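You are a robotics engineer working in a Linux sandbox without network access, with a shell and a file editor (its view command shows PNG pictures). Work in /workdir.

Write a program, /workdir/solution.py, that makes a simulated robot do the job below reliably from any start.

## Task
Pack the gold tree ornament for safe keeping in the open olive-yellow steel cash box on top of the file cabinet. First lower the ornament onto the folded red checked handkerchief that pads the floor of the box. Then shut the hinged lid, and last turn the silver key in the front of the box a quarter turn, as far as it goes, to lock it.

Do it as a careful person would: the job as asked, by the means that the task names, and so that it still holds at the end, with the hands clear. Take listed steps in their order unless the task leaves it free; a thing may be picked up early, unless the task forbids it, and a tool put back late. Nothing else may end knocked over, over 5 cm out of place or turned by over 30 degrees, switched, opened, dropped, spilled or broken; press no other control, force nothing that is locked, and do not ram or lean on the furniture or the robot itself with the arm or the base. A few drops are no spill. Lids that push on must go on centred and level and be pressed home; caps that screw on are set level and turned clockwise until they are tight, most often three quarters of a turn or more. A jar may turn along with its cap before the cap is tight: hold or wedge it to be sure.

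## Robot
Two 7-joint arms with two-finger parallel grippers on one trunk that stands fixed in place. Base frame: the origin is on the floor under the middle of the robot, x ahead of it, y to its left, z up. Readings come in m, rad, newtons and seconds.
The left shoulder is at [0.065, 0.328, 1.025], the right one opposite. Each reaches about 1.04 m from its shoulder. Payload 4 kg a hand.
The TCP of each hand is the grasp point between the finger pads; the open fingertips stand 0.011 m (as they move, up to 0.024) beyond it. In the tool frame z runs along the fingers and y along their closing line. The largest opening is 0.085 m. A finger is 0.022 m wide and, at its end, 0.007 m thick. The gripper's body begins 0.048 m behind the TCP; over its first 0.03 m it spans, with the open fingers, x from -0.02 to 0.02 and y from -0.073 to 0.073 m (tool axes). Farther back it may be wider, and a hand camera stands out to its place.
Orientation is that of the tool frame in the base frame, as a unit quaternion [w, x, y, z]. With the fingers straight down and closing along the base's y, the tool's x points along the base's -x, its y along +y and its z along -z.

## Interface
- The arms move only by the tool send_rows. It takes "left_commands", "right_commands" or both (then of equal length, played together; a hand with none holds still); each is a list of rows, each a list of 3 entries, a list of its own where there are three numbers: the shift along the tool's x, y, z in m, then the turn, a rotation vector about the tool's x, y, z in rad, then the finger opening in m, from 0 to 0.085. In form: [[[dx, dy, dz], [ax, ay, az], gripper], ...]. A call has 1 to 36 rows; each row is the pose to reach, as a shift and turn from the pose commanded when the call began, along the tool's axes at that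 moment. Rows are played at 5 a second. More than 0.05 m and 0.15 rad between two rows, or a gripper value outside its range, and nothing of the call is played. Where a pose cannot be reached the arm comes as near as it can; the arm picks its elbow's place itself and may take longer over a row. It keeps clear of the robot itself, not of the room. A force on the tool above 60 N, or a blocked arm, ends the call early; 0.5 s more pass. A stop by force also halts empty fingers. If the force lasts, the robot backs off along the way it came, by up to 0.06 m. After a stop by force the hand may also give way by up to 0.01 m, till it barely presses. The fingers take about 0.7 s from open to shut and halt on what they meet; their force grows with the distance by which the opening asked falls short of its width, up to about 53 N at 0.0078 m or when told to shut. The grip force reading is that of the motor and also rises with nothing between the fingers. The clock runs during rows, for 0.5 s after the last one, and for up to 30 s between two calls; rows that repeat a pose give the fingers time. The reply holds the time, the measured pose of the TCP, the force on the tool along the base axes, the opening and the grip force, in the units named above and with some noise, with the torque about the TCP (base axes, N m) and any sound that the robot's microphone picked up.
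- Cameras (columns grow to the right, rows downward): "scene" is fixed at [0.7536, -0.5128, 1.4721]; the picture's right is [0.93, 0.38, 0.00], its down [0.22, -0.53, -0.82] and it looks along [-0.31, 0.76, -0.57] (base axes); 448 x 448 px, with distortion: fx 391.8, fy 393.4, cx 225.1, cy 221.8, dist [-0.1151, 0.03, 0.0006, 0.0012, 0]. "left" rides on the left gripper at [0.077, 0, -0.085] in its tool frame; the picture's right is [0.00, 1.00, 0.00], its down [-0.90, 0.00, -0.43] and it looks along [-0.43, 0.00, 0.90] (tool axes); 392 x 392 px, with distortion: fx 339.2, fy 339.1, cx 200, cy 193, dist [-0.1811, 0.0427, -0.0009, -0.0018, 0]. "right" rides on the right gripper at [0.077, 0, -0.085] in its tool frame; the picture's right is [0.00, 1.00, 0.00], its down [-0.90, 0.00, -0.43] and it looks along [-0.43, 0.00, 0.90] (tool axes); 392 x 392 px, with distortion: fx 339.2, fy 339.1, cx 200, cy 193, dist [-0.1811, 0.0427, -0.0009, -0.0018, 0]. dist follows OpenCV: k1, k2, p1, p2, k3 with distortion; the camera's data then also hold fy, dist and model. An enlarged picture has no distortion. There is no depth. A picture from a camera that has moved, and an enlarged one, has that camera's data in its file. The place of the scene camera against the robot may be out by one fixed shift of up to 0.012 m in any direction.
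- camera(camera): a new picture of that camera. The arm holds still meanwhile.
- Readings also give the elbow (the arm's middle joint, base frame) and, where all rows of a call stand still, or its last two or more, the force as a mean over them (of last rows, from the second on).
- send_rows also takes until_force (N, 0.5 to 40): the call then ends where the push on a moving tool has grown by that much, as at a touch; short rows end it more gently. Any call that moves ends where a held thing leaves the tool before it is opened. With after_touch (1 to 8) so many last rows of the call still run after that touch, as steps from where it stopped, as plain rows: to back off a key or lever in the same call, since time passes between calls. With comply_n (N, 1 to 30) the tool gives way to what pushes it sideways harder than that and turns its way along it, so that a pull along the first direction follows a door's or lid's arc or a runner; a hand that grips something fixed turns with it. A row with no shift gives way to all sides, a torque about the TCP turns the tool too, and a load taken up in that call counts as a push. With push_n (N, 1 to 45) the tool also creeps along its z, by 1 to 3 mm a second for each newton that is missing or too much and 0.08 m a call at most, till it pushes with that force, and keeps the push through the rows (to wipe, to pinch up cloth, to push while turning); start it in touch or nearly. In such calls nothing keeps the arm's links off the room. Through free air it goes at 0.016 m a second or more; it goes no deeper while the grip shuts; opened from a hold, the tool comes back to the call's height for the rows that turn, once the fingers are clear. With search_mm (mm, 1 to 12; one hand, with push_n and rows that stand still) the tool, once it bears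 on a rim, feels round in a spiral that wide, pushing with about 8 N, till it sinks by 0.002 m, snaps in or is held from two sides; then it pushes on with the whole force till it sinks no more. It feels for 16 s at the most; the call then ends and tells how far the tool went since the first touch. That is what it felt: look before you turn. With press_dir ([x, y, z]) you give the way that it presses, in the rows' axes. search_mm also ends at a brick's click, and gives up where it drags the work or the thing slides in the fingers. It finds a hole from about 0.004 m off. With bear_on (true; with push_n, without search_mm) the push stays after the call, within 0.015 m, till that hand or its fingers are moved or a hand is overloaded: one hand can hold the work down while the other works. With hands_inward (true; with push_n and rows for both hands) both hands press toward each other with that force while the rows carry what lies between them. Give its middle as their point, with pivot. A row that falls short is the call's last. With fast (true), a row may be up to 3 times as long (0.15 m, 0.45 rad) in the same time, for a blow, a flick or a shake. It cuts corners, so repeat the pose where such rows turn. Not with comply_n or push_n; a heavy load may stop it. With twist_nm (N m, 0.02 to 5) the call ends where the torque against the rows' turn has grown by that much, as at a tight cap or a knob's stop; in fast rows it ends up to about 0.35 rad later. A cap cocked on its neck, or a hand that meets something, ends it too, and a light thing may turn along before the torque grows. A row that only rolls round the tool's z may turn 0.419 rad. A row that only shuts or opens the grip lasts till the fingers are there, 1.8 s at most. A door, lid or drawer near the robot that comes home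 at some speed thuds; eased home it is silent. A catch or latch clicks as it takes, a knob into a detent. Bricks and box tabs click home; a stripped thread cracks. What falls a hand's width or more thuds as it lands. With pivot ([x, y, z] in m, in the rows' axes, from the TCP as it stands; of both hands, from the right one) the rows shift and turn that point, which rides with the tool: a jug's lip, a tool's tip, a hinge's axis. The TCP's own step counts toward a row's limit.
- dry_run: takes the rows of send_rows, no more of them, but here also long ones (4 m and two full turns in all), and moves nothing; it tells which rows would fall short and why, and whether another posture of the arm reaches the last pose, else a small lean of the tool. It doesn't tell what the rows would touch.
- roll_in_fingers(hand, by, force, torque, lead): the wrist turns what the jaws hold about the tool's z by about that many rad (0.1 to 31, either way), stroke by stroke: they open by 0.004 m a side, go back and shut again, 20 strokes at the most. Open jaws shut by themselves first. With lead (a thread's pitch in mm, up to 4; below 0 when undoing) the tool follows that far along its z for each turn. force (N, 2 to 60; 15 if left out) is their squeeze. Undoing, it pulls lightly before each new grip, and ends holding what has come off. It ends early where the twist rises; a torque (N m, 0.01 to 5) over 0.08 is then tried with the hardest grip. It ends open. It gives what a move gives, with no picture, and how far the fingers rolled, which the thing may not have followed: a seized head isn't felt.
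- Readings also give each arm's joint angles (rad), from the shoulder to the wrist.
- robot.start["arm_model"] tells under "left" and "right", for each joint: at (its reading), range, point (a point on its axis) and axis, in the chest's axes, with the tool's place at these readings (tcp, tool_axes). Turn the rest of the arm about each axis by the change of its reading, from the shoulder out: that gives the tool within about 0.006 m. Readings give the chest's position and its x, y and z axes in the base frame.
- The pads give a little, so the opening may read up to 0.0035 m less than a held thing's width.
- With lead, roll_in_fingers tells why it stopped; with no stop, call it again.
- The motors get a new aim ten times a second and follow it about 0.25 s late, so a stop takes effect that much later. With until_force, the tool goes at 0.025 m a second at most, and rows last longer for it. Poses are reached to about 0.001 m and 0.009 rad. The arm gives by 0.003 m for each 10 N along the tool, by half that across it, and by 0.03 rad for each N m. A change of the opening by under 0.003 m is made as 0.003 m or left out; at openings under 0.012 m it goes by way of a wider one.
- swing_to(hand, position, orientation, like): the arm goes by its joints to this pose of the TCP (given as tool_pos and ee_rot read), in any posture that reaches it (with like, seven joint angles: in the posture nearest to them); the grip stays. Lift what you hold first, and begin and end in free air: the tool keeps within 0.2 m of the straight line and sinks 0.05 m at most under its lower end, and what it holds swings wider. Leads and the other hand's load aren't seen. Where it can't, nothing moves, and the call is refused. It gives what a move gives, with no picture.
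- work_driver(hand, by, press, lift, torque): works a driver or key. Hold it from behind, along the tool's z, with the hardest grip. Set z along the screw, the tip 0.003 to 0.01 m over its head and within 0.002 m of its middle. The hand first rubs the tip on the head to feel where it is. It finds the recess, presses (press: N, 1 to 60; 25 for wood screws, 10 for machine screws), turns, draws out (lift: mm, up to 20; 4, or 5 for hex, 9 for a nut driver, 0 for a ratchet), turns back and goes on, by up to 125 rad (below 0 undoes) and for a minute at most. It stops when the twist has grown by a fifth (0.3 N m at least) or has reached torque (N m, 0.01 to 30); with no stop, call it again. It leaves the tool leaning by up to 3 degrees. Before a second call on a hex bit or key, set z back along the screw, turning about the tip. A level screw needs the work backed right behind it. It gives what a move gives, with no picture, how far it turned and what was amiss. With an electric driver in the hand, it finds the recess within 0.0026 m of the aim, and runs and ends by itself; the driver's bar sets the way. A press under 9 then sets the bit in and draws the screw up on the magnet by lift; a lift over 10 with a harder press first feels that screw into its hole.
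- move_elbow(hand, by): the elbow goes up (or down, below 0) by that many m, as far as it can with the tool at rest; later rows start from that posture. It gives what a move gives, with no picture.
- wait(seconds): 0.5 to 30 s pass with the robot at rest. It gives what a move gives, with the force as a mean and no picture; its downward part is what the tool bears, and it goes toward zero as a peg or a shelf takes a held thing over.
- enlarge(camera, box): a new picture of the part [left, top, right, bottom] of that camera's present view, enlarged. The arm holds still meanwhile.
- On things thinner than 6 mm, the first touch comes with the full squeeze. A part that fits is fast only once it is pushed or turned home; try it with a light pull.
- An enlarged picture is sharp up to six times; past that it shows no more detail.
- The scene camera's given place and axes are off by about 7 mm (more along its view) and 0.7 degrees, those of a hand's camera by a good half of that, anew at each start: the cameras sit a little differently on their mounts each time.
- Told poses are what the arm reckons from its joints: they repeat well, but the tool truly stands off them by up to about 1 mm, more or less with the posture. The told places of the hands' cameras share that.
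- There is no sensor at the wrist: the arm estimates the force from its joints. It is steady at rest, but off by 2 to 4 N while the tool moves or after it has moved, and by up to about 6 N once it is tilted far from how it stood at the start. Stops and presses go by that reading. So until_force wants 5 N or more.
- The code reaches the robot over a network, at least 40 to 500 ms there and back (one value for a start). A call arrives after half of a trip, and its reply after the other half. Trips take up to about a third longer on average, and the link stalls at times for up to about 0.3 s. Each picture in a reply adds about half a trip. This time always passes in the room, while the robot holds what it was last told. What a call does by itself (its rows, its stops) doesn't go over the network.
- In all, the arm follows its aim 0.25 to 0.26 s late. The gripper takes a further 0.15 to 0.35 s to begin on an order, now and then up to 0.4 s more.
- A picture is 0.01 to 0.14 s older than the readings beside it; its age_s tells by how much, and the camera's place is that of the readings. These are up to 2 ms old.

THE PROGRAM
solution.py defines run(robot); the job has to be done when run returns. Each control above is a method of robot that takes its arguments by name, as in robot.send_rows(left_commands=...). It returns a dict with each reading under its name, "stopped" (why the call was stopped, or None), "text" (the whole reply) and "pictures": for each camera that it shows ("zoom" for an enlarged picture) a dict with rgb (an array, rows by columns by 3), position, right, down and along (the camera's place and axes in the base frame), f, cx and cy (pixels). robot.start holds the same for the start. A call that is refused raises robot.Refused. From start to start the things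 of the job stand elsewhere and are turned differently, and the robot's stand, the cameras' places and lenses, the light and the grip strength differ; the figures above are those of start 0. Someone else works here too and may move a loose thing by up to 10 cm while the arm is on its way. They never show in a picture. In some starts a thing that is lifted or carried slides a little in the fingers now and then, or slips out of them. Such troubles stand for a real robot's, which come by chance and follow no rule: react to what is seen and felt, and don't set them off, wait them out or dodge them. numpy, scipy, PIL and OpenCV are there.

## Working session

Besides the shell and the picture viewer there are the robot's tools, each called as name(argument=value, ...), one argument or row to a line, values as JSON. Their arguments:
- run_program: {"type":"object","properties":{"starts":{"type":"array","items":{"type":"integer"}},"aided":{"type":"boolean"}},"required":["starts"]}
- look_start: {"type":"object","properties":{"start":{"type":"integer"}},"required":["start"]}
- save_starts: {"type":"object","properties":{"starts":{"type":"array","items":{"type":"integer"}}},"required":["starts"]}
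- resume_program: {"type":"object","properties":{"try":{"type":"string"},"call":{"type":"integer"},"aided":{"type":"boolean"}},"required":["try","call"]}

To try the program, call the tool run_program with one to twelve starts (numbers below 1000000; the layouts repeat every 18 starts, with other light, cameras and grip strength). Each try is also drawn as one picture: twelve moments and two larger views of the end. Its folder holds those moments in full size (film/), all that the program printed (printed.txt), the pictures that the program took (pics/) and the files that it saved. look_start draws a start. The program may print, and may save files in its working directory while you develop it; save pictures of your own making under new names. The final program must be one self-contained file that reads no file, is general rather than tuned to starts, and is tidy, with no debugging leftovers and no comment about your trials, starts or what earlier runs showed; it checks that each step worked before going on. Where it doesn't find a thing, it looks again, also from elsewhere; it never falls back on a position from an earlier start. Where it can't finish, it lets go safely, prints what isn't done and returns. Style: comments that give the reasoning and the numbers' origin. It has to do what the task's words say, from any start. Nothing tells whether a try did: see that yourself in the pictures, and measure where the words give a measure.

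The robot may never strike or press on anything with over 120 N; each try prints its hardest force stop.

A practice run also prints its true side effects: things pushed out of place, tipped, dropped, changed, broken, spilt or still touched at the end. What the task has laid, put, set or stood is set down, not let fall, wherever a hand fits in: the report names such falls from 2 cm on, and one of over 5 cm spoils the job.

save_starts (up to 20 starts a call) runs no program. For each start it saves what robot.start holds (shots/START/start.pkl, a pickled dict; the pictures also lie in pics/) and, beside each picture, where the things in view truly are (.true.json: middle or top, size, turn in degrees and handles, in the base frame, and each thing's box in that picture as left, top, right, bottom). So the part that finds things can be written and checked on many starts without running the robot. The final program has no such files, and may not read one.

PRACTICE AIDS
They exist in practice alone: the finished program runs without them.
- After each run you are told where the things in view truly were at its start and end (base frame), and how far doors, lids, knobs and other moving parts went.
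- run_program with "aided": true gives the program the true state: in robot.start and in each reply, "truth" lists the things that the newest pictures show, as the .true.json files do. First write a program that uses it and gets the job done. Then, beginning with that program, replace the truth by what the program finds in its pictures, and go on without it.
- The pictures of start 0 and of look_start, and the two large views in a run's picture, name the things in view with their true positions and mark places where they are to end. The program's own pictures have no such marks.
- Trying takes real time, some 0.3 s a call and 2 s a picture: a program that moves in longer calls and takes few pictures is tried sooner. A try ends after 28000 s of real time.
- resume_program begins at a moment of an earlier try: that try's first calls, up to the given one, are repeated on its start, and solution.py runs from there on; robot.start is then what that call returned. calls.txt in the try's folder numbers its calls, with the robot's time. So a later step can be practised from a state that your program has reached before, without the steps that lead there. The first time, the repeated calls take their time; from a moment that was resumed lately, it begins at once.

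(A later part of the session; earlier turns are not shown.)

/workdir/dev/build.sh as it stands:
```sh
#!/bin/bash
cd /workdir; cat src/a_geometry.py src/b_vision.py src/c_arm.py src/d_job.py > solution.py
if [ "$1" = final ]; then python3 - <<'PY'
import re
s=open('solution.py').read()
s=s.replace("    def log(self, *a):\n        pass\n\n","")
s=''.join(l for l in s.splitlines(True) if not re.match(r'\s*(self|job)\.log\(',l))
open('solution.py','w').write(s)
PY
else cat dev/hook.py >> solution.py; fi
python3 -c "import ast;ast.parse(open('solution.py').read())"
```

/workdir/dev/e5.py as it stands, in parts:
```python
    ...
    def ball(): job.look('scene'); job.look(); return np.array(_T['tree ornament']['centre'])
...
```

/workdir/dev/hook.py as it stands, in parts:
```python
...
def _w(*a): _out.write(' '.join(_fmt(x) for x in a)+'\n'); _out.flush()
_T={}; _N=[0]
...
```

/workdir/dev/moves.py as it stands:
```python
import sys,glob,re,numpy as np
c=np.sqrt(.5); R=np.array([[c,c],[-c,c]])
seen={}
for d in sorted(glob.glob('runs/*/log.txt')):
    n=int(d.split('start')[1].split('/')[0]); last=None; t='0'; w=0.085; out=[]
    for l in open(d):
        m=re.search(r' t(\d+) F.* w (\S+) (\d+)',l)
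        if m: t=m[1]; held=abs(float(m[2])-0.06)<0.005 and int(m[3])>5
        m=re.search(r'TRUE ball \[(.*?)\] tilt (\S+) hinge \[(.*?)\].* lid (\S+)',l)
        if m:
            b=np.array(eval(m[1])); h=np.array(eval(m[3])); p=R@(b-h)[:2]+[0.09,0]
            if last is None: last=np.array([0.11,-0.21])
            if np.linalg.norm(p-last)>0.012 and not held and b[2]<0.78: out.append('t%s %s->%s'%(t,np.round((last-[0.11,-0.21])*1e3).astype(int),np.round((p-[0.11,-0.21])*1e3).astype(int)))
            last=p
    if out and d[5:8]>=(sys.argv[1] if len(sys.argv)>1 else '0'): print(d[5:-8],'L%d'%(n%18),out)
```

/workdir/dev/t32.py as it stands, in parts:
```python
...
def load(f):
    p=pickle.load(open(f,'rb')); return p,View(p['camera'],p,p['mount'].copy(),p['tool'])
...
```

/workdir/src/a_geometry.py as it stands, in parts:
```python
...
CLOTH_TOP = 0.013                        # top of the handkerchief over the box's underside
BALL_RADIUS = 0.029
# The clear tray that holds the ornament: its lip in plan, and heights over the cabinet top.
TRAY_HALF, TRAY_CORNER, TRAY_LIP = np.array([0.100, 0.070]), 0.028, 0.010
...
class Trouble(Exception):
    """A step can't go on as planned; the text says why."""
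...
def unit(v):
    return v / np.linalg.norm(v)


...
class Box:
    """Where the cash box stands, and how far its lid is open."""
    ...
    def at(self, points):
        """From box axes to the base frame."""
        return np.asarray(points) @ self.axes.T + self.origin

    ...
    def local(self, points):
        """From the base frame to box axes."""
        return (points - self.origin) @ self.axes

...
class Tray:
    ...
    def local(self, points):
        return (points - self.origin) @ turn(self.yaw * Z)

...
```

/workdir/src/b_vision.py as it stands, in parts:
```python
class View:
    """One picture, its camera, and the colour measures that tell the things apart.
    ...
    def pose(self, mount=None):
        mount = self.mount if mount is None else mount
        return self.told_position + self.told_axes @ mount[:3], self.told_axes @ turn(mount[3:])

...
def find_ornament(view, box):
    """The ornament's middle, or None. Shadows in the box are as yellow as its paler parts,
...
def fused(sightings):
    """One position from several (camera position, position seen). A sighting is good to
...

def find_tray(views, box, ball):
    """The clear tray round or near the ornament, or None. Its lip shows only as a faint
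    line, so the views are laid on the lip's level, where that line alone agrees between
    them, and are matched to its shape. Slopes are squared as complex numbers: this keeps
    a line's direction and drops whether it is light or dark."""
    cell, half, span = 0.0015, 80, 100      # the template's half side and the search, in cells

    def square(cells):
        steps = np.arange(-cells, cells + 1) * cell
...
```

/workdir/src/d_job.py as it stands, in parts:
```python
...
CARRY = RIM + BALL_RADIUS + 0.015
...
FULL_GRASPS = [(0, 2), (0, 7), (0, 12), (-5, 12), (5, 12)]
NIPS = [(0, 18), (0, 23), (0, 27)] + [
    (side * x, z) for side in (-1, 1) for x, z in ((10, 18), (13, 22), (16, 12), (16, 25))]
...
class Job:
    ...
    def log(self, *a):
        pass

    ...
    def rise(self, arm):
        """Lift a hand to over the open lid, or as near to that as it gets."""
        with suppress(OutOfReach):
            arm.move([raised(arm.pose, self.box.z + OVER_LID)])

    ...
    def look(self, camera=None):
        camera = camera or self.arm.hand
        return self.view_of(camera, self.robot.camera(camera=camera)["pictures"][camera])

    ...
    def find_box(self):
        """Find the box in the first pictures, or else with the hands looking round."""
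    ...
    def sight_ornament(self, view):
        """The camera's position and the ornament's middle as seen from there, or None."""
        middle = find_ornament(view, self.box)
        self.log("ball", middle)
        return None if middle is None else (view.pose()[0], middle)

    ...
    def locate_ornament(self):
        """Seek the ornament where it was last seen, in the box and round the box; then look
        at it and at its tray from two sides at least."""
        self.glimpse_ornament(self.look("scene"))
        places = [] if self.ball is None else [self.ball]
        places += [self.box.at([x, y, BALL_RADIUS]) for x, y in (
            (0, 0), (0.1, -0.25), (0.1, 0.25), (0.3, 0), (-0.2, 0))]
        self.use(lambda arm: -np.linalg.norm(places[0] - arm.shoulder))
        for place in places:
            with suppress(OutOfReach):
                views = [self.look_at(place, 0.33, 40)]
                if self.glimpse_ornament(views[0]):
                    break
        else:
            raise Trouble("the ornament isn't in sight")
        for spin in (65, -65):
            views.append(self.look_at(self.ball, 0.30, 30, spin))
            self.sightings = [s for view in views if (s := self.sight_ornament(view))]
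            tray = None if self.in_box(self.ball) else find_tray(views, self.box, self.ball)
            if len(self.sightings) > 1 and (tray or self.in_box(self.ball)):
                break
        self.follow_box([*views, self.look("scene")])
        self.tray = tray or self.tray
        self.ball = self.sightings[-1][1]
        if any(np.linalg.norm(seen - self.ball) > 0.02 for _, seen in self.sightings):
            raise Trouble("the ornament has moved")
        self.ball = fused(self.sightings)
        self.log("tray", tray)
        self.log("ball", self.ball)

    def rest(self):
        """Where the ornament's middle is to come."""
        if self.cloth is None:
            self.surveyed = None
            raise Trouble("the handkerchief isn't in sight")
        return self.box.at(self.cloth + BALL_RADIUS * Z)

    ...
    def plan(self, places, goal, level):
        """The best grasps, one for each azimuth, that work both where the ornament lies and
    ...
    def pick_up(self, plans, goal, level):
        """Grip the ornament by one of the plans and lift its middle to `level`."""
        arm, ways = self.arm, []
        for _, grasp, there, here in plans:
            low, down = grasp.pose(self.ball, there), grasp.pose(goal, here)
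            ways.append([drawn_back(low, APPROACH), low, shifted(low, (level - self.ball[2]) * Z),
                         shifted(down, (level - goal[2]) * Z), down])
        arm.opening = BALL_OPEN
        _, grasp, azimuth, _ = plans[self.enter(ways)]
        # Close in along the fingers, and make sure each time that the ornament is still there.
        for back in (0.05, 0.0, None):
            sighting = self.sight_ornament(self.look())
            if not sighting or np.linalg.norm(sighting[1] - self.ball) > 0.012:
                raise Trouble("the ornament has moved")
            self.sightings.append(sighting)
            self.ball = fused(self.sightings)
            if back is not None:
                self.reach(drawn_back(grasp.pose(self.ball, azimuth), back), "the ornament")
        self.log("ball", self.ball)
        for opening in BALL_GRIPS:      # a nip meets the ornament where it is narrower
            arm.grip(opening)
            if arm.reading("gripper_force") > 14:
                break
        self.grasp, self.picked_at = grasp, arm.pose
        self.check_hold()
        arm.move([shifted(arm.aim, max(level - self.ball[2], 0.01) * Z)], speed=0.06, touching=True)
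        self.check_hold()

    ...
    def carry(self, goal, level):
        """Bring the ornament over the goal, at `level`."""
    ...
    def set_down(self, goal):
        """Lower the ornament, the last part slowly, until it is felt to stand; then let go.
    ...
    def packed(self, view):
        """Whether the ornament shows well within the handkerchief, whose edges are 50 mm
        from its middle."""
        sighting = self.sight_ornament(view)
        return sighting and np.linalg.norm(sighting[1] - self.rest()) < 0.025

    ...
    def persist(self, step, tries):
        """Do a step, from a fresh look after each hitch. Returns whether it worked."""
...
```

```bash
cd /workdir && cat > dev/t34.py <<'E'
import sys,pickle,glob,numpy as np,cv2,re
exec(open('/workdir/src/a_geometry.py').read()+open('/workdir/src/b_vision.py').read())
for d in sorted(sum([glob.glob('runs/'+a) for a in sys.argv[1:]],[]),key=lambda d:int(d.split('start')[1])%18):
    fs=sorted(glob.glob(d+'/*.pkl')); P=[pickle.load(open(f,'rb')) for f in fs]; o=[]
    ks=[k for k,p in enumerate(P) if p['step']=='pack' and p['camera']!='scene']
    ks=[ks[-2]-1]+ks[-2:]
    for k in ks:
        p=P[k]; v=View(p['camera'],p,p['mount'].copy(),p['tool']); box=Box(*p['box'])
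        m=find_ornament(v,box); pos,ax,w=p['tool']
        t=(np.array(p['truth']['tree ornament']['centre'])-pos)@ax
        o.append('%s/%s'%(None if m is None else np.round((m-pos)@ax*1e3).astype(int),np.round(t*1e3).astype(int)))
    pl=[l for l in open(d+'/log.txt') if l.startswith('plans')][-1]
    print(d[5:],'L%d'%(int(d.split('start')[1])%18),re.search(r'\((\S+ \(.*?\))',pl)[1],*o)
E
python3 dev/t34.py '022*' '019*'
```

```text
022_start36 L0 0.990 (20 15 0 2 24 24) [5 0 0]/[1 0 4] [3 0 0]/[0 0 4] [1 0 4]/[ 0 -1  5]
022_start54 L0 0.968 (30 0 0 2 44 43) [1 0 1]/[0 0 2] [3 0 1]/[0 0 3] [1 0 3]/[0 0 4]
022_start74 L2 1.000 (0 0 0 2 -25 -29) [2 0 2]/[-1  0  5] [1 0 5]/[-1  0  6] [2 1 3]/[-1  1  5]
022_start21 L3 1.000 (30 0 0 2 35 16) [0 0 0]/[0 0 2] [ 3  0 -1]/[1 0 2] [0 1 2]/[ 0 -1  1]
022_start39 L3 1.000 (30 0 0 2 36 17) [1 0 1]/[2 2 1] [3 0 0]/[1 1 1] [ 1 -1  2]/[1 1 1]
022_start77 L5 1.000 (0 0 0 2 -26 -22) [1 0 1]/[0 0 4] [1 0 4]/[0 0 4] [1 0 3]/[-1  0  4]
019_start23 L5 1.000 (0 0 0 2 -26 -31) [1 0 4]/[-1  0  7] [1 0 5]/[-1  0  7] [1 0 3]/[-1  0  4]
019_start41 L5 1.000 (0 0 0 2 -26 -22) [1 0 1]/[0 1 5] [0 0 5]/[0 1 5] [  9   0 -17]/[0 0 5]
019_start43 L7 0.978 (20 45 0 7 -1 2) [3 1 6]/[ 0  1 10] [2 0 9]/[ 0 -1 11] [ 0  1 11]/[-1  1 11]
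019_start25 L7 1.000 (30 30 0 12 20 42) [ 1  0 10]/[-1 -1 14] [ 2  0 11]/[-1 -2 14] [ 1  1 14]/[ 0 -1 16]
022_start81 L9 1.000 (10 0 0 2 -17 -21) [ 3  1 -1]/[0 1 3] [2 0 2]/[0 0 3] [2 0 2]/[0 0 3]
022_start82 L10 1.000 (30 45 0 12 5 -24) [ 2  0 11]/[-2  0 16] [ 0  0 17]/[-4  0 21] [-1  0 18]/[-4  1 21]
019_start28 L10 1.000 (30 45 0 12 5 -24) [ 3 -1 11]/[-1  0 15] [ 1  0 14]/[-1  0 17] [ 1  0 14]/[-1  0 16]
019_start64 L10 1.000 (30 45 0 12 5 -24) [ 2  0 11]/[-1  0 15] [ 2  0 14]/[ 0  0 16] [ 1  0 15]/[-1 -1 18]
019_start46 L10 1.000 (30 45 -5 12 5 -24) [-3 -1 11]/[-5 -1 14] [-4  0 13]/[-5  0 14] [-4  0 14]/[-5 -1 16]
022_start83 L11 0.536 (50 30 0 7 28 -64) [2 1 7]/[-1  1 11] [-2  0 11]/[-4  0 15] [-3  1 13]/[-4 -1 14]
022_start101 L11 1.000 (30 45 -5 12 5 -24) [-4 -1 11]/[-7 -1 15] [-5  0 13]/[-6  0 15] [-5 -1 14]/[-7 -1 15]
019_start29 L11 1.000 (30 45 0 12 6 -23) [ 2  0 13]/[-2  1 16] [ 2  0 14]/[-1  1 16] [ 1  0 15]/[ 0  0 18]
019_start65 L11 0.771 (40 45 -5 12 7 -34) [-3  0 12]/[-6  0 17] [-4  1 14]/[-6  0 17] [-5  1 16]/[-6  0 18]
019_start47 L11 0.982 (30 45 0 12 6 -23) [ 2  0 10]/[ 0  0 13] [ 1  0 13]/[-1 -1 16] [ 0  0 15]/[ 0 -1 16]
022_start85 L13 1.000 (30 30 -5 12 14 35) [-7 -2 13]/[-5 -1 13] [-2  0 11]/[-5  0 15] [-4  1 12]/[-5  0 15]
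022_start103 L13 1.000 (30 45 0 12 4 -25) [ 2  1 12]/[-1  1 17] [ 1  0 14]/[-1  0 17] [ 1  0 15]/[-1  0 17]
019_start49 L13 0.903 (30 15 -5 12 22 25) [-5  0 11]/[-5  0 12] [-2  0 10]/[-5  0 13] [-4  0 13]/[-6  1 13]
019_start31 L13 1.000 (30 30 -5 12 15 35) [-2  0 10]/[-5  0 15] [-2  0 10]/[-6  0 14] [-5  1 15]/[-5  0 15]
```

```bash
cd /workdir && cat > dev/t35.py <<'E'
import sys,pickle,glob,numpy as np,cv2,re
exec(open('/workdir/src/a_geometry.py').read()+open('/workdir/src/b_vision.py').read())
R=[]
for d in sorted(sum([glob.glob('runs/'+a) for a in sys.argv[1:]],[])):
    fs=sorted(glob.glob(d+'/*.pkl'))[8:22]
    for f in fs:
        p=pickle.load(open(f,'rb'))
        if p['camera']=='scene': continue
        v=View(p['camera'],p,p['mount'].copy(),p['tool']); box=Box(*p['box'])
        m=find_ornament(v,box)
        if m is None: continue
        t=np.array(p['truth']['tree ornament']['centre']); c=v.pose()[0]
        if np.linalg.norm(m-t)>0.03: continue
        inbox=abs(box.local(t)[1])<0.1
        R.append([np.linalg.norm(t-c),np.linalg.norm(m-c)-np.linalg.norm(t-c),*(m-t),inbox])
print(p['truth']['tree ornament'])
R=np.array(R)
for ib in (0,1):
  for lo,hi in((0,.135),(.135,.18),(.18,.25),(.25,.32),(.32,.5)):
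    s=R[(R[:,0]>lo)&(R[:,0]<=hi)&(R[:,5]==ib)]
    if len(s): print(ib,lo,hi,len(s),'range %.3f'%s[:,0].mean(),'along %.1f +- %.1f'%(np.median(s[:,1])*1e3,s[:,1].std()*1e3),np.round(np.median(s[:,2:5],0)*1e3,1))
E
python3 dev/t35.py '022*' '019*' '017*'
```

```text
{'name': 'tree ornament', 'centre': [0.66, 0.172, 0.775], 'size': [0.062, 0.062, 0.058], 'yaw': -112.0, 'tilt': 0, 'foot_top_z': [0.746, 0.804]}
0 0 0.135 67 range 0.123 along -3.5 +- 1.7 [ 0.4 -0.8  3. ]
0 0.135 0.18 39 range 0.163 along -5.1 +- 2.5 [-0.  -1.1  4.7]
0 0.18 0.25 44 range 0.211 along -5.1 +- 2.3 [-0.6 -1.1  4.5]
0 0.25 0.32 43 range 0.301 along -6.5 +- 1.1 [-2.6 -1.2  6. ]
0 0.32 0.5 43 range 0.326 along -4.3 +- 3.2 [-1.9  0.1  4.1]
1 0 0.135 29 range 0.123 along -1.8 +- 4.1 [ 0.7 -0.8  0.9]
1 0.135 0.18 1 range 0.135 along -2.4 +- 0.0 [ 1.  -2.3  1.8]
1 0.32 0.5 54 range 0.412 along 7.6 +- 2.5 [-1.4  0.2 -7.5]
```

```bash
cd /workdir && cat > dev/t36.py <<'E'
import sys,pickle,glob,numpy as np,cv2,re
src=open('/workdir/src/a_geometry.py').read()+open('/workdir/src/b_vision.py').read()
exec(src)
def parts(s,p):
    c,seen=s; u=unit(seen-c); d=p-seen; al=d@u
    return np.linalg.norm(d-al*u),al
data=[]
for d in sorted(sum([glob.glob('runs/'+a) for a in sys.argv[1:]],[])):
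    fs=sorted(glob.glob(d+'/*.pkl')); P=[pickle.load(open(f,'rb')) for f in fs]
    ks=[k for k,p in enumerate(P) if p['step']=='pack' and p['camera']!='scene']
    k=ks[-2]
    idx=[q for q in range(k-6,k) if P[q]['camera']!='scene']
    S=[]
    for q in idx+[k+4,k+6]:
        p=P[q]; v=View(p['camera'],p,p['mount'].copy(),p['tool']); box=Box(*p['box'])
        m=find_ornament(v,box); S.append((v.pose()[0],m,np.array(p['truth']['tree ornament']['centre'])))
    data.append((d,S))
for R in (0.029,0.0295,0.0298,0.030):
    E0=[];E1=[];A=[];B=[];C=[]
    for d,S in data:
        if any(s[1] is None for s in S): continue
        s=[(c,c+(m-c)*R/0.029) for c,m,t in S]; t=S[4][2]
        b=fused(s[:2]); E0.append(b-t); A+=[parts(x,b) for x in s[:2]]
        for k in (2,3,4):
            B.append(parts(s[k],b)); b=fused(s[:k+1])
            if k==3: E1.append(b-t)
        C+=[parts(s[k],S[k][2]) for k in (5,6)]
    f=lambda a:np.round(np.array(a)*1e3,1)
    print(R,len(E0),'first',f(np.mean(E0,0)),f(np.std(E0,0)),'grasp',f(np.mean(E1,0)),f(np.std(E1,0)),f(np.abs(E1).max(0)),'| locate',f(np.abs(A).max(0)),'pick',f(np.abs(B).max(0)),'packed',f(np.abs(C).max(0)))
E
python3 dev/t36.py '022*' '019*' '017*'
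```

```text
0.029 35 first [-1.6 -0.1  3.5] [0.8 0.7 1.3] grasp [-0.5 -0.4  2.1] [0.8 0.7 1.4] [1.9 2.1 4.3] | locate [0.8 5.7] pick [4.2 5.5] packed [ 2.9 13.5]
0.0295 35 first [-0.6  0.3  0.9] [0.7 0.6 1.1] grasp [-0.3 -0.1  0.5] [0.6 0.6 1.3] [1.9 1.7 3.7] | locate [0.8 9.4] pick [2.1 5.8] packed [ 2.9 21.4]
0.0298 35 first [-0.   0.5 -0.6] [0.7 0.6 1. ] grasp [-0.2  0.1 -0.5] [0.6 0.6 1.3] [2.1 1.7 5. ] | locate [ 1.1 11.8] pick [2.1 6.3] packed [ 2.9 26.1]
0.03 35 first [ 0.4  0.7 -1.6] [0.7 0.6 1.1] grasp [-0.1  0.3 -1.2] [0.6 0.6 1.4] [2.2 1.7 5.9] | locate [ 1.3 13.4] pick [2.6 6.7] packed [ 2.9 29.2]
```

```bash
cd /workdir && python3 - <<'E'
def sub(f,old,new):
    s=open(f).read(); assert s.count(old)==1,(f,old,s.count(old)); open(f,'w').write(s.replace(old,new))
sub('src/a_geometry.py','BALL_RADIUS = 0.029\n','BALL_RADIUS = 0.0295                     # the ornament is 0.058 tall and 0.060 wide\n')
sub('src/b_vision.py','''def find_tray(views''','''def apart(sighting, point):
    """How far a point lies from a sighting. In the shade of the box the range may be 5 % off,
    so a gap along the line of sight counts a third."""
    camera, seen = sighting
    gap, sight = point - seen, unit(seen - camera)
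    return np.linalg.norm(gap - 2 / 3 * (gap @ sight) * sight)


def find_tray(views''')
sub('src/d_job.py','''        self.ball = self.sightings[-1][1]
        if any(np.linalg.norm(seen - self.ball) > 0.02 for _, seen in self.sightings):
            raise Trouble("the ornament has moved")
        self.ball = fused(self.sightings)
''','''        self.ball = fused(self.sightings)
        self.check_still()
''')
sub('src/d_job.py','''    def rest(self):''','''    def check_still(self):
        """Sightings of an ornament at rest agree to 4 mm."""
        if any(apart(sighting, self.ball) > 0.008 for sighting in self.sightings):
            self.ball = self.sightings[-1][1]
            raise Trouble("the ornament has moved")

    def rest(self):''')
sub('src/d_job.py','''            sighting = self.sight_ornament(self.look())
            if not sighting or np.linalg.norm(sighting[1] - self.ball) > 0.012:
                raise Trouble("the ornament has moved")
            self.sightings.append(sighting)
''','''            sighting = self.sight_ornament(self.look())
            if not sighting:
                raise Trouble("the ornament has moved")
            self.sightings.append(sighting)
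            self.check_still()
''')
sub('src/d_job.py','np.linalg.norm(sighting[1] - self.rest()) < 0.025','apart(sighting, self.rest()) < 0.025')
E
dev/build.sh; python3 -c "
for n in (100,119,121,90,92,95,99,106,112,114,115,118): print(n,n%18,end='; ')"
```

```text
100 10; 119 11; 121 13; 90 0; 92 2; 95 5; 99 9; 106 16; 112 4; 114 6; 115 7; 118 10; 
```

run_program(
  starts=[100,119,121,90,92,95,99,106,112,114,115,118],
  aided=true,
)

```text
start 100: the program ran to its end; ended at 219 s after 109 calls; force stops 0; side effects: none; picture: runs/023_start100/film.png
truly, at the start (base frame, m): tree ornament middle [0.893, 0.115, 0.77], turned -135.0 degrees; folded handkerchief middle [0.667, 0.186, 0.741], turned -135.0 degrees; cash box lid middle [0.762, 0.282, 0.886], turned to 105.0 degrees (shut 0.0, open 105.0); cash box key middle [0.595, 0.114, 0.778], turned to 90.0 degrees (shut 0.0, open 90.0)
truly, at the end (base frame, m): cash box lid middle [0.667, 0.184, 0.826], turned to -0.0 degrees (shut 0.0, open 105.0); cash box key middle [0.598, 0.112, 0.778], turned to -0.0 degrees (shut 0.0, open 90.0); fabric bundle middle [0.331, 0.797, 1.156], turned -47.0 degrees; fabric bundle middle [0.331, 0.799, 1.136], turned -43.0 degrees; cash box middle [0.668, 0.185, 0.768], turned -44.0 degrees; fabric bundle middle [0.33, 0.799, 1.116], turned -45.0 degrees
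truly, parts that move: cash box lid turns from 0 (shut) to 105 (open) degrees: 105 at the start, -0 to 105 on the way, -0 at the end; cash box key turns from 0 (shut) to 90 (open) degrees: 90 at the start, -0 to 90 on the way, -0 at the end
Done: the ornament is packed, and the box is shut and locked.

start 119: the program ran to its end; ended at 186 s after 109 calls; force stops 0; side effects: none; picture: runs/023_start119/film.png
truly, at the start (base frame, m): tree ornament middle [0.897, 0.12, 0.77], turned -135.0 degrees; folded handkerchief middle [0.671, 0.19, 0.741], turned -135.0 degrees; cash box lid middle [0.767, 0.286, 0.886], turned to 105.0 degrees (shut 0.0, open 105.0); cash box key middle [0.599, 0.119, 0.778], turned to 90.0 degrees (shut 0.0, open 90.0)
truly, at the end (base frame, m): cash box lid middle [0.671, 0.191, 0.826], turned to -0.0 degrees (shut 0.0, open 105.0); cash box key middle [0.6, 0.12, 0.778], turned to 0.0 degrees (shut 0.0, open 90.0); cash box middle [0.672, 0.192, 0.768], turned -45.0 degrees
truly, parts that move: cash box lid turns from 0 (shut) to 105 (open) degrees: 105 at the start, -0 to 105 on the way, -0 at the end; cash box key turns from 0 (shut) to 90 (open) degrees: 90 at the start, -0 to 90 on the way, 0 at the end
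Done: the ornament is packed, and the box is shut and locked.

start 121: the program ran to its end; ended at 172 s after 109 calls; force stops 0; side effects: none; picture: runs/023_start121/film.png
truly, at the start (base frame, m): tree ornament middle [0.884, 0.106, 0.77], turned -135.0 degrees; folded handkerchief middle [0.658, 0.177, 0.741], turned -135.0 degrees; cash box lid middle [0.753, 0.272, 0.886], turned to 105.0 degrees (shut 0.0, open 105.0); cash box key middle [0.586, 0.105, 0.778], turned to 90.0 degrees (shut 0.0, open 90.0)
truly, at the end (base frame, m): cash box lid middle [0.659, 0.176, 0.826], turned to -0.0 degrees (shut 0.0, open 105.0); cash box key middle [0.589, 0.104, 0.778], turned to 0.0 degrees (shut 0.0, open 90.0); cash box middle [0.66, 0.177, 0.768], turned -44.0 degrees; fabric bundle middle [0.366, 0.832, 1.156], turned -47.0 degrees; fabric bundle middle [0.366, 0.834, 1.136], turned -43.0 degrees; fabric bundle middle [0.366, 0.834, 1.116], turned -45.0 degrees
truly, parts that move: cash box lid turns from 0 (shut) to 105 (open) degrees: 105 at the start, -0 to 105 on the way, -0 at the end; cash box key turns from 0 (shut) to 90 (open) degrees: 90 at the start, -0 to 90 on the way, 0 at the end
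Done: the ornament is packed, and the box is shut and locked.

start 90: the program ran to its end; ended at 198 s after 109 calls; force stops 0; side effects: none; picture: runs/023_start90/film.png
truly, at the start (base frame, m): tree ornament middle [0.819, 0.112, 0.77], turned -135.0 degrees; folded handkerchief middle [0.593, 0.183, 0.741], turned -135.0 degrees; cash box lid middle [0.688, 0.278, 0.886], turned to 105.0 degrees (shut 0.0, open 105.0); cash box key middle [0.521, 0.111, 0.778], turned to 90.0 degrees (shut 0.0, open 90.0); cash box middle [0.593, 0.183, 0.768], turned -45.0 degrees
truly, at the end (base frame, m): cash box lid middle [0.593, 0.184, 0.826], turned to -0.0 degrees (shut 0.0, open 105.0); cash box key middle [0.523, 0.112, 0.778], turned to 0.0 degrees (shut 0.0, open 90.0); cash box middle [0.594, 0.184, 0.768], turned -44.0 degrees
truly, parts that move: cash box lid turns from 0 (shut) to 105 (open) degrees: 105 at the start, 0 to 105 on the way, -0 at the end; cash box key turns from 0 (shut) to 90 (open) degrees: 90 at the start, -0 to 90 on the way, 0 at the end
Done: the ornament is packed, and the box is shut and locked.

start 92: the program ran to its end; ended at 184 s after 109 calls; force stops 0; side effects: none; picture: runs/023_start92/film.png
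truly, at the start (base frame, m): tree ornament middle [0.684, 0.048, 0.77], turned -135.0 degrees; folded handkerchief middle [0.457, 0.118, 0.741], turned -135.0 degrees; cash box lid middle [0.553, 0.214, 0.886], turned to 105.0 degrees (shut 0.0, open 105.0); cash box key middle [0.386, 0.047, 0.778], turned to 90.0 degrees (shut 0.0, open 90.0); cash box middle [0.457, 0.118, 0.768], turned -45.0 degrees; writing pad middle [0.658, 0.003, 0.735], turned -45.0 degrees; clear tray middle [0.684, 0.048, 0.757], turned -45.0 degrees
truly, at the end (base frame, m): cash box lid middle [0.458, 0.12, 0.826], turned to -0.0 degrees (shut 0.0, open 105.0); cash box key middle [0.387, 0.049, 0.778], turned to -0.0 degrees (shut 0.0, open 90.0); cash box middle [0.458, 0.121, 0.768], turned -45.0 degrees
truly, parts that move: cash box lid turns from 0 (shut) to 105 (open) degrees: 105 at the start, -0 to 105 on the way, -0 at the end; cash box key turns from 0 (shut) to 90 (open) degrees: 90 at the start, -0 to 90 on the way, -0 at the end
Done: the ornament is packed, and the box is shut and locked.

start 95: the program ran to its end; ended at 178 s after 109 calls; force stops 0; side effects: none; picture: runs/023_start95/film.png
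truly, at the start (base frame, m): tree ornament middle [0.67, 0.034, 0.77], turned -135.0 degrees; folded handkerchief middle [0.444, 0.105, 0.741], turned -135.0 degrees; cash box lid middle [0.54, 0.2, 0.886], turned to 105.0 degrees (shut 0.0, open 105.0); cash box key middle [0.372, 0.033, 0.778], turned to 90.0 degrees (shut 0.0, open 90.0); cash box middle [0.444, 0.105, 0.768], turned -45.0 degrees; writing pad middle [0.644, -0.011, 0.735], turned -45.0 degrees; clear tray middle [0.67, 0.034, 0.757], turned -45.0 degrees
truly, at the end (base frame, m): cash box lid middle [0.443, 0.105, 0.826], turned to -0.0 degrees (shut 0.0, open 105.0); cash box key middle [0.373, 0.035, 0.778], turned to 0.0 degrees (shut 0.0, open 90.0); cash box middle [0.444, 0.106, 0.768], turned -45.0 degrees
truly, parts that move: cash box lid turns from 0 (shut) to 105 (open) degrees: 105 at the start, -0 to 105 on the way, -0 at the end; cash box key turns from 0 (shut) to 90 (open) degrees: 90 at the start, -0 to 90 on the way, 0 at the end
Done: the ornament is packed, and the box is shut and locked.

start 99: the program ran to its end; ended at 176 s after 108 calls; force stops 0; side effects: none; picture: runs/023_start99/film.png
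truly, at the start (base frame, m): tree ornament middle [0.716, 0.009, 0.77], turned -135.0 degrees; folded handkerchief middle [0.49, 0.08, 0.741], turned -135.0 degrees; cash box lid middle [0.586, 0.176, 0.886], turned to 105.0 degrees (shut 0.0, open 105.0); cash box key middle [0.418, 0.008, 0.778], turned to 90.0 degrees (shut 0.0, open 90.0); cash box middle [0.49, 0.08, 0.768], turned -45.0 degrees
truly, at the end (base frame, m): tree ornament middle [0.495, 0.08, 0.775], turned -136.0 degrees; folded handkerchief middle [0.493, 0.082, 0.741], turned -135.0 degrees; cash box lid middle [0.492, 0.081, 0.826], turned to -0.0 degrees (shut 0.0, open 105.0); cash box key middle [0.421, 0.01, 0.778], turned to 0.0 degrees (shut 0.0, open 90.0); cash box middle [0.493, 0.082, 0.768], turned -45.0 degrees
truly, parts that move: cash box lid turns from 0 (shut) to 105 (open) degrees: 105 at the start, -0 to 105 on the way, -0 at the end; cash box key turns from 0 (shut) to 90 (open) degrees: 90 at the start, -0 to 90 on the way, 0 at the end
pack: the ornament has moved
Done: the ornament is packed, and the box is shut and locked.

start 106: the program ran to its end; ended at 206 s after 109 calls; force stops 0; side effects: none; picture: runs/023_start106/film.png
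truly, at the start (base frame, m): tree ornament middle [0.735, 0.028, 0.77], turned -135.0 degrees; folded handkerchief middle [0.509, 0.099, 0.741], turned -135.0 degrees; cash box lid middle [0.605, 0.195, 0.886], turned to 105.0 degrees (shut 0.0, open 105.0); cash box key middle [0.438, 0.027, 0.778], turned to 90.0 degrees (shut 0.0, open 90.0); cash box middle [0.509, 0.099, 0.768], turned -45.0 degrees
truly, at the end (base frame, m): cash box lid middle [0.509, 0.1, 0.826], turned to -0.0 degrees (shut 0.0, open 105.0); cash box key middle [0.438, 0.029, 0.778], turned to -0.0 degrees (shut 0.0, open 90.0); cash box middle [0.51, 0.101, 0.768], turned -45.0 degrees
truly, parts that move: cash box lid turns from 0 (shut) to 105 (open) degrees: 105 at the start, 0 to 105 on the way, -0 at the end; cash box key turns from 0 (shut) to 90 (open) degrees: 90 at the start, -0 to 90 on the way, -0 at the end
Done: the ornament is packed, and the box is shut and locked.

start 112: the program ran to its end; ended at 220 s after 109 calls; force stops 0; side effects: none; picture: runs/023_start112/film.png
truly, at the start (base frame, m): tree ornament middle [0.786, 0.149, 0.77], turned -135.0 degrees; folded handkerchief middle [0.559, 0.22, 0.741], turned -135.0 degrees; cash box lid middle [0.655, 0.316, 0.886], turned to 105.0 degrees (shut 0.0, open 105.0); cash box key middle [0.488, 0.148, 0.778], turned to 90.0 degrees (shut 0.0, open 90.0)
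truly, at the end (base frame, m): cash box lid middle [0.56, 0.221, 0.826], turned to -0.0 degrees (shut 0.0, open 105.0); cash box key middle [0.489, 0.15, 0.778], turned to 0.0 degrees (shut 0.0, open 90.0); cash box middle [0.56, 0.221, 0.768], turned -45.0 degrees
truly, parts that move: cash box lid turns from 0 (shut) to 105 (open) degrees: 105 at the start, -0 to 105 on the way, -0 at the end; cash box key turns from 0 (shut) to 90 (open) degrees: 90 at the start, -0 to 90 on the way, 0 at the end
Done: the ornament is packed, and the box is shut and locked.

start 114: the program ran to its end; ended at 185 s after 109 calls; force stops 0; side effects: none; picture: runs/023_start114/film.png
truly, at the start (base frame, m): tree ornament middle [0.711, 0.075, 0.77], turned -135.0 degrees; folded handkerchief middle [0.485, 0.146, 0.741], turned -135.0 degrees; cash box lid middle [0.581, 0.241, 0.886], turned to 105.0 degrees (shut 0.0, open 105.0); cash box key middle [0.413, 0.074, 0.778], turned to 90.0 degrees (shut 0.0, open 90.0); cash box middle [0.485, 0.146, 0.768], turned -45.0 degrees
truly, at the end (base frame, m): cash box lid middle [0.486, 0.147, 0.826], turned to -0.0 degrees (shut 0.0, open 105.0); cash box key middle [0.415, 0.075, 0.778], turned to 0.0 degrees (shut 0.0, open 90.0); cash box middle [0.486, 0.147, 0.768], turned -45.0 degrees
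truly, parts that move: cash box lid turns from 0 (shut) to 105 (open) degrees: 105 at the start, -0 to 105 on the way, -0 at the end; cash box key turns from 0 (shut) to 90 (open) degrees: 90 at the start, -0 to 90 on the way, 0 at the end
Done: the ornament is packed, and the box is shut and locked.

start 115: the program ran to its end; ended at 154 s after 95 calls; force stops 0; side effects: none; picture: runs/023_start115/film.png
truly, at the start (base frame, m): tree ornament middle [0.891, 0.184, 0.77], turned -135.0 degrees; folded handkerchief middle [0.665, 0.255, 0.741], turned -135.0 degrees; cash box lid middle [0.76, 0.35, 0.886], turned to 105.0 degrees (shut 0.0, open 105.0); cash box key middle [0.593, 0.183, 0.778], turned to 90.0 degrees (shut 0.0, open 90.0)
truly, at the end (base frame, m): cash box lid middle [0.665, 0.253, 0.826], turned to -0.0 degrees (shut 0.0, open 105.0); cash box key middle [0.595, 0.181, 0.778], turned to 0.0 degrees (shut 0.0, open 90.0); cash box middle [0.666, 0.254, 0.768], turned -44.0 degrees
truly, parts that move: cash box lid turns from 0 (shut) to 105 (open) degrees: 105 at the start, -0 to 105 on the way, -0 at the end; cash box key turns from 0 (shut) to 90 (open) degrees: 90 at the start, -0 to 90 on the way, 0 at the end
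Done: the ornament is packed, and the box is shut and locked.

start 118: the program ran to its end; ended at 189 s after 109 calls; force stops 0; side effects: none; picture: runs/023_start118/film.png
truly, at the start (base frame, m): tree ornament middle [0.893, 0.115, 0.77], turned -135.0 degrees; folded handkerchief middle [0.667, 0.186, 0.741], turned -135.0 degrees; cash box lid middle [0.762, 0.282, 0.886], turned to 105.0 degrees (shut 0.0, open 105.0); cash box key middle [0.595, 0.114, 0.778], turned to 90.0 degrees (shut 0.0, open 90.0)
truly, at the end (base frame, m): cash box lid middle [0.667, 0.187, 0.826], turned to -0.0 degrees (shut 0.0, open 105.0); cash box key middle [0.596, 0.116, 0.778], turned to -0.0 degrees (shut 0.0, open 90.0); fabric bundle middle [0.331, 0.797, 1.156], turned -47.0 degrees; fabric bundle middle [0.331, 0.799, 1.136], turned -43.0 degrees; fabric bundle middle [0.33, 0.799, 1.116], turned -45.0 degrees; cash box middle [0.668, 0.188, 0.768], turned -45.0 degrees
truly, parts that move: cash box lid turns from 0 (shut) to 105 (open) degrees: 105 at the start, -0 to 105 on the way, -0 at the end; cash box key turns from 0 (shut) to 90 (open) degrees: 90 at the start, -0 to 90 on the way, -0 at the end
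Done: the ornament is packed, and the box is shut and locked.
```

```bash
cd /workdir && python3 dev/stat.py '023*'; python3 dev/moves.py 023; python3 dev/t34.py '023*'; grep -v '^      TRUE' runs/023_start99/log.txt | sed -n 18,50p | cut -c1-170
```

```text
023_start90 L0 err [1.7 1.6 1.4] shutlid 1.4 stray 0.000 sh 0.60 F 4 T 1.1 low [-4] left [90, 0] ball [ 1 -5 42] tilt 0 dry 0 fresh 0 ez 1.09 []
023_start92 L2 err [1.2 1.9 0.8] shutlid 1.3 stray 0.000 sh 0.59 F 7 T 1.1 low [0] left [90, 0] ball [ 1 -4 42] tilt 0 dry 0 fresh 0 ez 1.19 []
023_start112 L4 err [1.5 1.5 1.7] shutlid 1.1 stray 0.000 sh 0.72 F 4 T 0.9 low [-1] left [90, 0] ball [ 0 -4 42] tilt 0 dry 0 fresh 0 ez 1.17 []
023_start95 L5 err [1.5 2.6 1.9] shutlid 1.1 stray 0.000 sh 0.65 F 4 T 1.0 low [-1] left [84, 0] ball [ 1 -2 42] tilt 0 dry 0 fresh 0 ez 1.20 []
023_start114 L6 err [2.7 2.1 1.4] shutlid 1.4 stray 0.000 sh 0.59 F 6 T 0.9 low [-2] left [90, 0] ball [ 2 -2 42] tilt 0 dry 0 fresh 0 ez 1.16 []
023_start115 L7 err [1.9 2.2 0.6] shutlid 0.8 stray 0.001 sh 0.69 F 6 T 1.2 low [2] left [90, 0] ball [ 7 -4 42] tilt 0 dry 0 fresh 0 ez 1.09 []
023_start99 L9 err [2.3 1.7 1. ] shutlid 1.4 stray 0.000 sh 0.70 F 6 T 0.7 low [1] left [90, 0] ball [ 3 -1 42] tilt 0 dry 0 fresh 0 ez 1.09 ['the ornament has moved']
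023_start118 L10 err [2.5 2.2 1.7] shutlid 1.1 stray 0.000 sh 0.59 F 7 T 1.0 low [2] left [90, 0] ball [ 3 -5 42] tilt 0 dry 0 fresh 0 ez 1.03 []
023_start100 L10 err [2.5 1.9 1.4] shutlid 1.1 stray 0.000 sh 0.59 F 4 T 0.9 low [1] left [90, 0] ball [ 3 -6 42] tilt 0 dry 0 fresh 0 ez 1.03 []
023_start119 L11 err [1.1 2.2 1.6] shutlid 1.4 stray 0.000 sh 0.55 F 6 T 1.2 low [2] left [90, 0] ball [ 1 -3 42] tilt 0 dry 0 fresh 0 ez 1.03 []
023_start121 L13 err [1.7 1.6 0.9] shutlid 1.1 stray 0.000 sh 0.62 F 5 T 1.4 low [1] left [90, 0] ball [ 1 -8 42] tilt 0 dry 0 fresh 0 ez 1.03 []
023_start106 L16 err [2.  2.4 1.3] shutlid 1.3 stray 0.000 sh 0.56 F 5 T 0.7 low [-2] left [90, 0] ball [ 1 -4 42] tilt 0 dry 0 fresh 0 ez 1.07 []
023_start99 L9 ['t46 [-1  0]->[-17  25]']
023_start90 L0 0.991 (30 0 0 2 44 44) [1 0 0]/[2 0 1] [ 3  0 -1]/[1 0 1] [1 0 2]/[1 0 1]
023_start92 L2 1.000 (0 0 0 2 -25 -29) [ 1 -1  2]/[0 0 3] [0 0 5]/[0 1 4] [0 0 4]/[0 0 4]
023_start112 L4 1.000 (10 0 0 2 -14 -13) [2 0 0]/[1 0 3] [0 0 2]/[-1  1  4] [0 0 3]/[-1  0  3]
023_start95 L5 1.000 (0 0 0 2 -26 -21) [0 0 3]/[-1 -1  3] [-1  0  5]/[-1 -2  3] [-1  0  6]/[-1 -1  3]
023_start114 L6 1.000 (0 0 0 2 -21 -24) [1 0 1]/[0 0 2] [0 0 3]/[0 0 2] [-1 -1  4]/[1 0 2]
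023_start115 L7 1.000 (30 30 -5 12 20 23) [-9 -1 15]/[-5  0 13] [-4  0 12]/[-5  0 13] [-5  0 15]/[-4  0 15]
023_start99 L9 1.000 (0 15 0 2 -11 -6) [0 0 2]/[-1 -1  2] [-1  0  4]/[-1  0  4] [-1  0  4]/[-1  0  3]
023_start118 L10 1.000 (30 45 -5 12 5 -14) [-4  0 12]/[-5  0 14] [-4  0 13]/[-6 -1 14] [-5  0 14]/[-6  0 14]
023_start100 L10 0.948 (40 30 -5 12 26 56) [-4  0 11]/[-6  0 12] [-4  0 11]/[-5  0 13] [-4 -1 12]/[-5  0 12]
023_start119 L11 0.987 (30 45 -5 12 6 -23) [-4 -1 11]/[-5  1 13] [-4  0 11]/[-4  1 13] [-4 -1 12]/[-4  1 13]
023_start121 L13 0.972 (30 30 -5 12 15 35) [-3  0  9]/[-5  0 12] [-3  0 10]/[-5  0 12] [-7  0 15]/[-6  0 13]
023_start106 L16 1.000 (10 0 0 2 -14 -18) [2 0 0]/[0 0 2] [1 0 2]/[0 0 2] [0 0 3]/[0 1 3]
survey [-0.0006 -0.0032 -0.0056 -0.0016 -0.0004 0.0000] ERR hinge [2.2, 0.9, -0.7] yaw -0.01 lid -0.26
   send_ r t32 F [0.3, 1.3, 1.4] T [-0.15, 0.2, -0.02] w 0.0853 0 q [0.4,0.5,-0.0,1.7,0.0,0.3,-0.0] ez 1.39
   pic 08_right
   send_ r t36 F [-0.5, 1.8, 0.9] T [-0.29, -0.05, -0.06] w 0.0853 0 q [0.5,0.6,0.3,1.5,-0.4,0.6,-0.7] ez 1.37
   pic 09_right
ball [0.7177 0.0092 0.7665] ERR [1.7, 0.2, -3.5]
ball [0.7174 0.0079 0.7705] ERR [1.4, -1.1, 0.5]
   pic 10_scene
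shares (0.594 0.512 0.714) 0.000
refit ERR hinge [1.6, 1.7, -0.7] yaw 0.23 lid -0.21
tray tray [0.7169 0.0088] 45
ball [0.7174 0.0089 0.7686] ERR [1.4, -0.1, -1.4]
plans 5 (0.996 (10 0 0 2 28 24)) (0.996 (10 0 0 2 38 34))
   send_ r t46 F [0.7, 1.3, 0.2] T [-0.06, 0.09, 0.02] w 0.0724 0 q [0.5,1.0,0.1,0.8,-0.1,1.2,0.0] ez 1.24
   pic 11_right
ball [0.6880 0.0150 0.7715] ERR [1.0, 0.0, 1.5]
TROUBLE the ornament has moved
   send_ r t48 F [0.7, 1.4, 0.3] T [-0.07, 0.1, 0.03] w 0.0724 0 q [0.5,1.0,0.1,0.8,-0.1,1.2,0.0] ez 1.24
   send_ r t50 F [0.3, 1.5, 1.0] T [-0.14, -0.04, -0.05] w 0.0724 0 q [0.5,1.0,0.1,0.7,-0.1,1.3,0.0] ez 1.27
   pic 12_scene
   send_ r t52 F [-0.7, 0.9, 3.0] T [-0.15, 0.29, -0.03] w 0.0853 0 q [0.5,0.4,0.0,1.8,-0.1,0.2,0.1] ez 1.41
   pic 13_right
   send_ r t55 F [0.3, 1.6, 2.1] T [-0.17, 0.16, -0.12] w 0.0853 0 q [0.6,0.6,0.3,1.6,-0.5,0.5,-0.7] ez 1.38
   pic 14_right
ball [0.6872 0.0144 0.7685] ERR [0.2, -0.6, -1.5]
ball [0.6875 0.0129 0.7713] ERR [0.5, -2.1, 1.3]
   pic 15_scene
shares (0.832 0.450 0.750) 0.000
refit ERR hinge [0.7, 1.4, -1.0] yaw -0.42 lid 0.74
tray tray [0.7184 0.0098] 45
ball [0.6874 0.0142 0.7691] ERR [0.4, -0.8, -0.9]
plans 5 (1.000 (0 15 0 2 -11 -6)) (1.000 (0 45 0 2 19 24))
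   send_ r t65 F [0.5, 0.1, 1.2] T [-0.05, -0.04, 0.03] w 0.0724 0 q [0.5,1.3,0.4,0.2,-0.3,1.7,-0.9] ez 1.14
```

```bash
cd /workdir && cat dev/ex.sh; cat dev/e5.py; ls dev; python3 - <<'E'
import json,glob
f=sorted(glob.glob('shots/0/**/*.true.json',recursive=True))
for g in f[:3]:
    print(g)
    for t in json.load(open(g)) if isinstance(json.load(open(g)),list) else json.load(open(g)).get('things',[]): print('  ',{k:t[k] for k in t if k in('name','centre','size','yaw')})
E
```

```text
#!/bin/bash
# build solution.py = sources + hook + an experiment that replaces run
cd /workdir; cat src/a_geometry.py src/b_vision.py src/c_arm.py src/d_job.py $1 dev/hook.py > solution.py
python3 -c "import ast;ast.parse(open('solution.py').read())"

def _resume(robot):
    job=Job(robot); job.look('scene')
    t=_T['cash box lid']; job.box=Box(*(np.array(t['pivot'])-turn(45*DEG*Z)@HINGE),45*DEG,t['now']*DEG)
    job.cloth=np.array([0,0,CLOTH_TOP])
    return job
def _tb():
    t=_T['cash box lid']; yaw=heading(np.array(t['axis']))-90*DEG
    return Box(*(np.array(t['pivot'])-turn(yaw*Z)@HINGE),yaw,t['now']*DEG)
def run(robot):
    job=_resume(robot); job.tray=Tray(job.box.at([0.11,-0.21,0]),45*DEG); arm=job.arm=job.arms['left']
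    job.arms['right'].swing([(job.arms['right'].shoulder + [0.24, -0.08, 0.17], leaning(-0.3, 0.1))])
    job.unwind(); job.look_at(job.box.at([0.11,-0.21,0.03]),0.3,30)
    def ball(): job.look('scene'); job.look(); return np.array(_T['tree ornament']['centre'])
    for tilt,spin,az in ((20,0,-10),(40,45,30),(50,15,30)):
      for x,z in ((0,12),(0,18),(0,23),(0,27),(-5,12),(-10,18),(-13,22),(-16,25),(-16,12),(-19,12),(13,22)):
        g=Grasp(tilt*DEG,spin*DEG,np.array([x,0,z])/1e3); b=ball(); rec=[]; p=g.pose(b,az*DEG); arm.opening=BALL_OPEN
        if job.room(gripper_spheres(BALL_OPEN),[p])[0]<0.002: continue
        try:
            job.enter([[drawn_back(p,0.06),p]]); arm.move([p],speed=0.05)
            rec=[]; o=BALL_GRIP
            while True:
                arm.grip(o); rec.append('%.1f/%.0fN'%(arm.width*1e3,arm.reading('gripper_force')))
                if arm.reading('gripper_force')>14 or o<0.047: break
                o-=0.0035
            b1=ball(); arm.move([shifted(arm.aim,0.012*Z)],speed=0.06,touching=True); rec.append('up %.1f/%.0fN'%(arm.width*1e3,arm.reading('gripper_force')))
            a=arm.aim; arm.move([shifted(a,job.box.axes[:,0]*-0.03),shifted(a,job.box.axes[:,0]*-0.03),a],speed=0.1); b2=ball(); rec.append('end %.1f/%.0fN'%(arm.width*1e3,arm.reading('gripper_force')))
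            _w('NIP',(tilt,spin,x,z),*rec,'shift',np.round((b1-b)*1e3).tolist(),'lifted',np.round((b2-b)*1e3).tolist(),'tilt',_T['tree ornament']['tilt'])
            arm.move([shifted(a,-0.02*Z)],speed=0.015,until_force=6)
        except Trouble as t: _w('NIP',(tilt,spin,x,z),*rec,'TROUBLE',t)
        job.release(BALL_OPEN)
base.py
build.sh
e1.py
e2.py
e3.py
e4.py
e5.py
ex.sh
fit0.py
grid.py
hook.py
kin.py
ld.py
lib.py
m.png
m002.npy
mont.py
moves.py
ortho.py
ov_left_0.png
ov_left_1.png
ov_right_0.png
ov_right_1.png
ov_scene_0.png
ov_scene_1.png
overview.py
res.py
show.py
src_old
stat.py
t1.py
t10.py
t11.py
t12.py
t13.py
t14.py
t15.py
t16.py
t17.py
t18.py
t19.py
t2.py
t20.py
t21.py
t22.py
t23.py
t24.py
t25.py
t26.py
t27.py
t3.py
t30.py
t31.py
t32.py
t33.py
t34.py
t35.py
t36.py
t4.py
t5.py
t6.py
t7.py
t8.py
t9.py
viz.py
shots/0/pics/000_left.true.json
   {'name': 'tree ornament', 'centre': [0.819, 0.112, 0.77], 'size': [0.062, 0.062, 0.058], 'yaw': -135.0}
   {'name': 'folded handkerchief', 'centre': [0.593, 0.182, 0.741], 'size': [0.1, 0.1, 0.009], 'yaw': -135.0}
   {'name': 'cash box lid', 'centre': [0.688, 0.278, 0.886]}
   {'name': 'cash box key', 'centre': [0.521, 0.111, 0.778]}
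shots/0/pics/000_right.true.json
   {'name': 'tree ornament', 'centre': [0.819, 0.112, 0.77], 'size': [0.062, 0.062, 0.058], 'yaw': -135.0}
   {'name': 'folded handkerchief', 'centre': [0.593, 0.182, 0.741], 'size': [0.1, 0.1, 0.009], 'yaw': -135.0}
   {'name': 'cash box lid', 'centre': [0.688, 0.278, 0.886]}
   {'name': 'cash box key', 'centre': [0.521, 0.111, 0.778]}
shots/0/pics/000_scene.true.json
   {'name': 'tree ornament', 'centre': [0.819, 0.112, 0.77], 'size': [0.062, 0.062, 0.058], 'yaw': -135.0}
   {'name': 'folded handkerchief', 'centre': [0.593, 0.182, 0.741], 'size': [0.1, 0.1, 0.009], 'yaw': -135.0}
   {'name': 'cash box lid', 'centre': [0.688, 0.278, 0.886]}
   {'name': 'cash box key', 'centre': [0.521, 0.111, 0.778]}
```

```bash
cd /workdir && cat > dev/e6.py <<'E'

def run(robot):
    job=Job(robot); job.find_box(); job.locate_ornament(); old=job.ball.copy()
    k=int(round(_T['cash box key']['centre'][0]*1000))
    place={521:(-0.045,0.08,0.004),386:(0.04,-0.082,0.004),599:(-0.075,-0.2,0.004),372:(-0.048,-0.083,0.004),418:(0.0,0.085,0.004),586:(0.0,-0.083,0.004)}[k]
    goal=job.box.at(np.array(place)+BALL_RADIUS*Z); level=job.box.z+CARRY
    plans=job.plan(FULL_GRASPS,goal,level) or job.plan(NIPS,goal,level)
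    job.pick_up(plans,goal,level); job.carry(goal,level); job.set_down(goal); job.ball=old
    _w('=========== placed')
    for step,n in ((job.pack,8),):
        print(step.__name__,job.persist(step,n))
    job.rise(job.arm)
E
dev/ex.sh dev/e6.py
```

```text
(no output)
```

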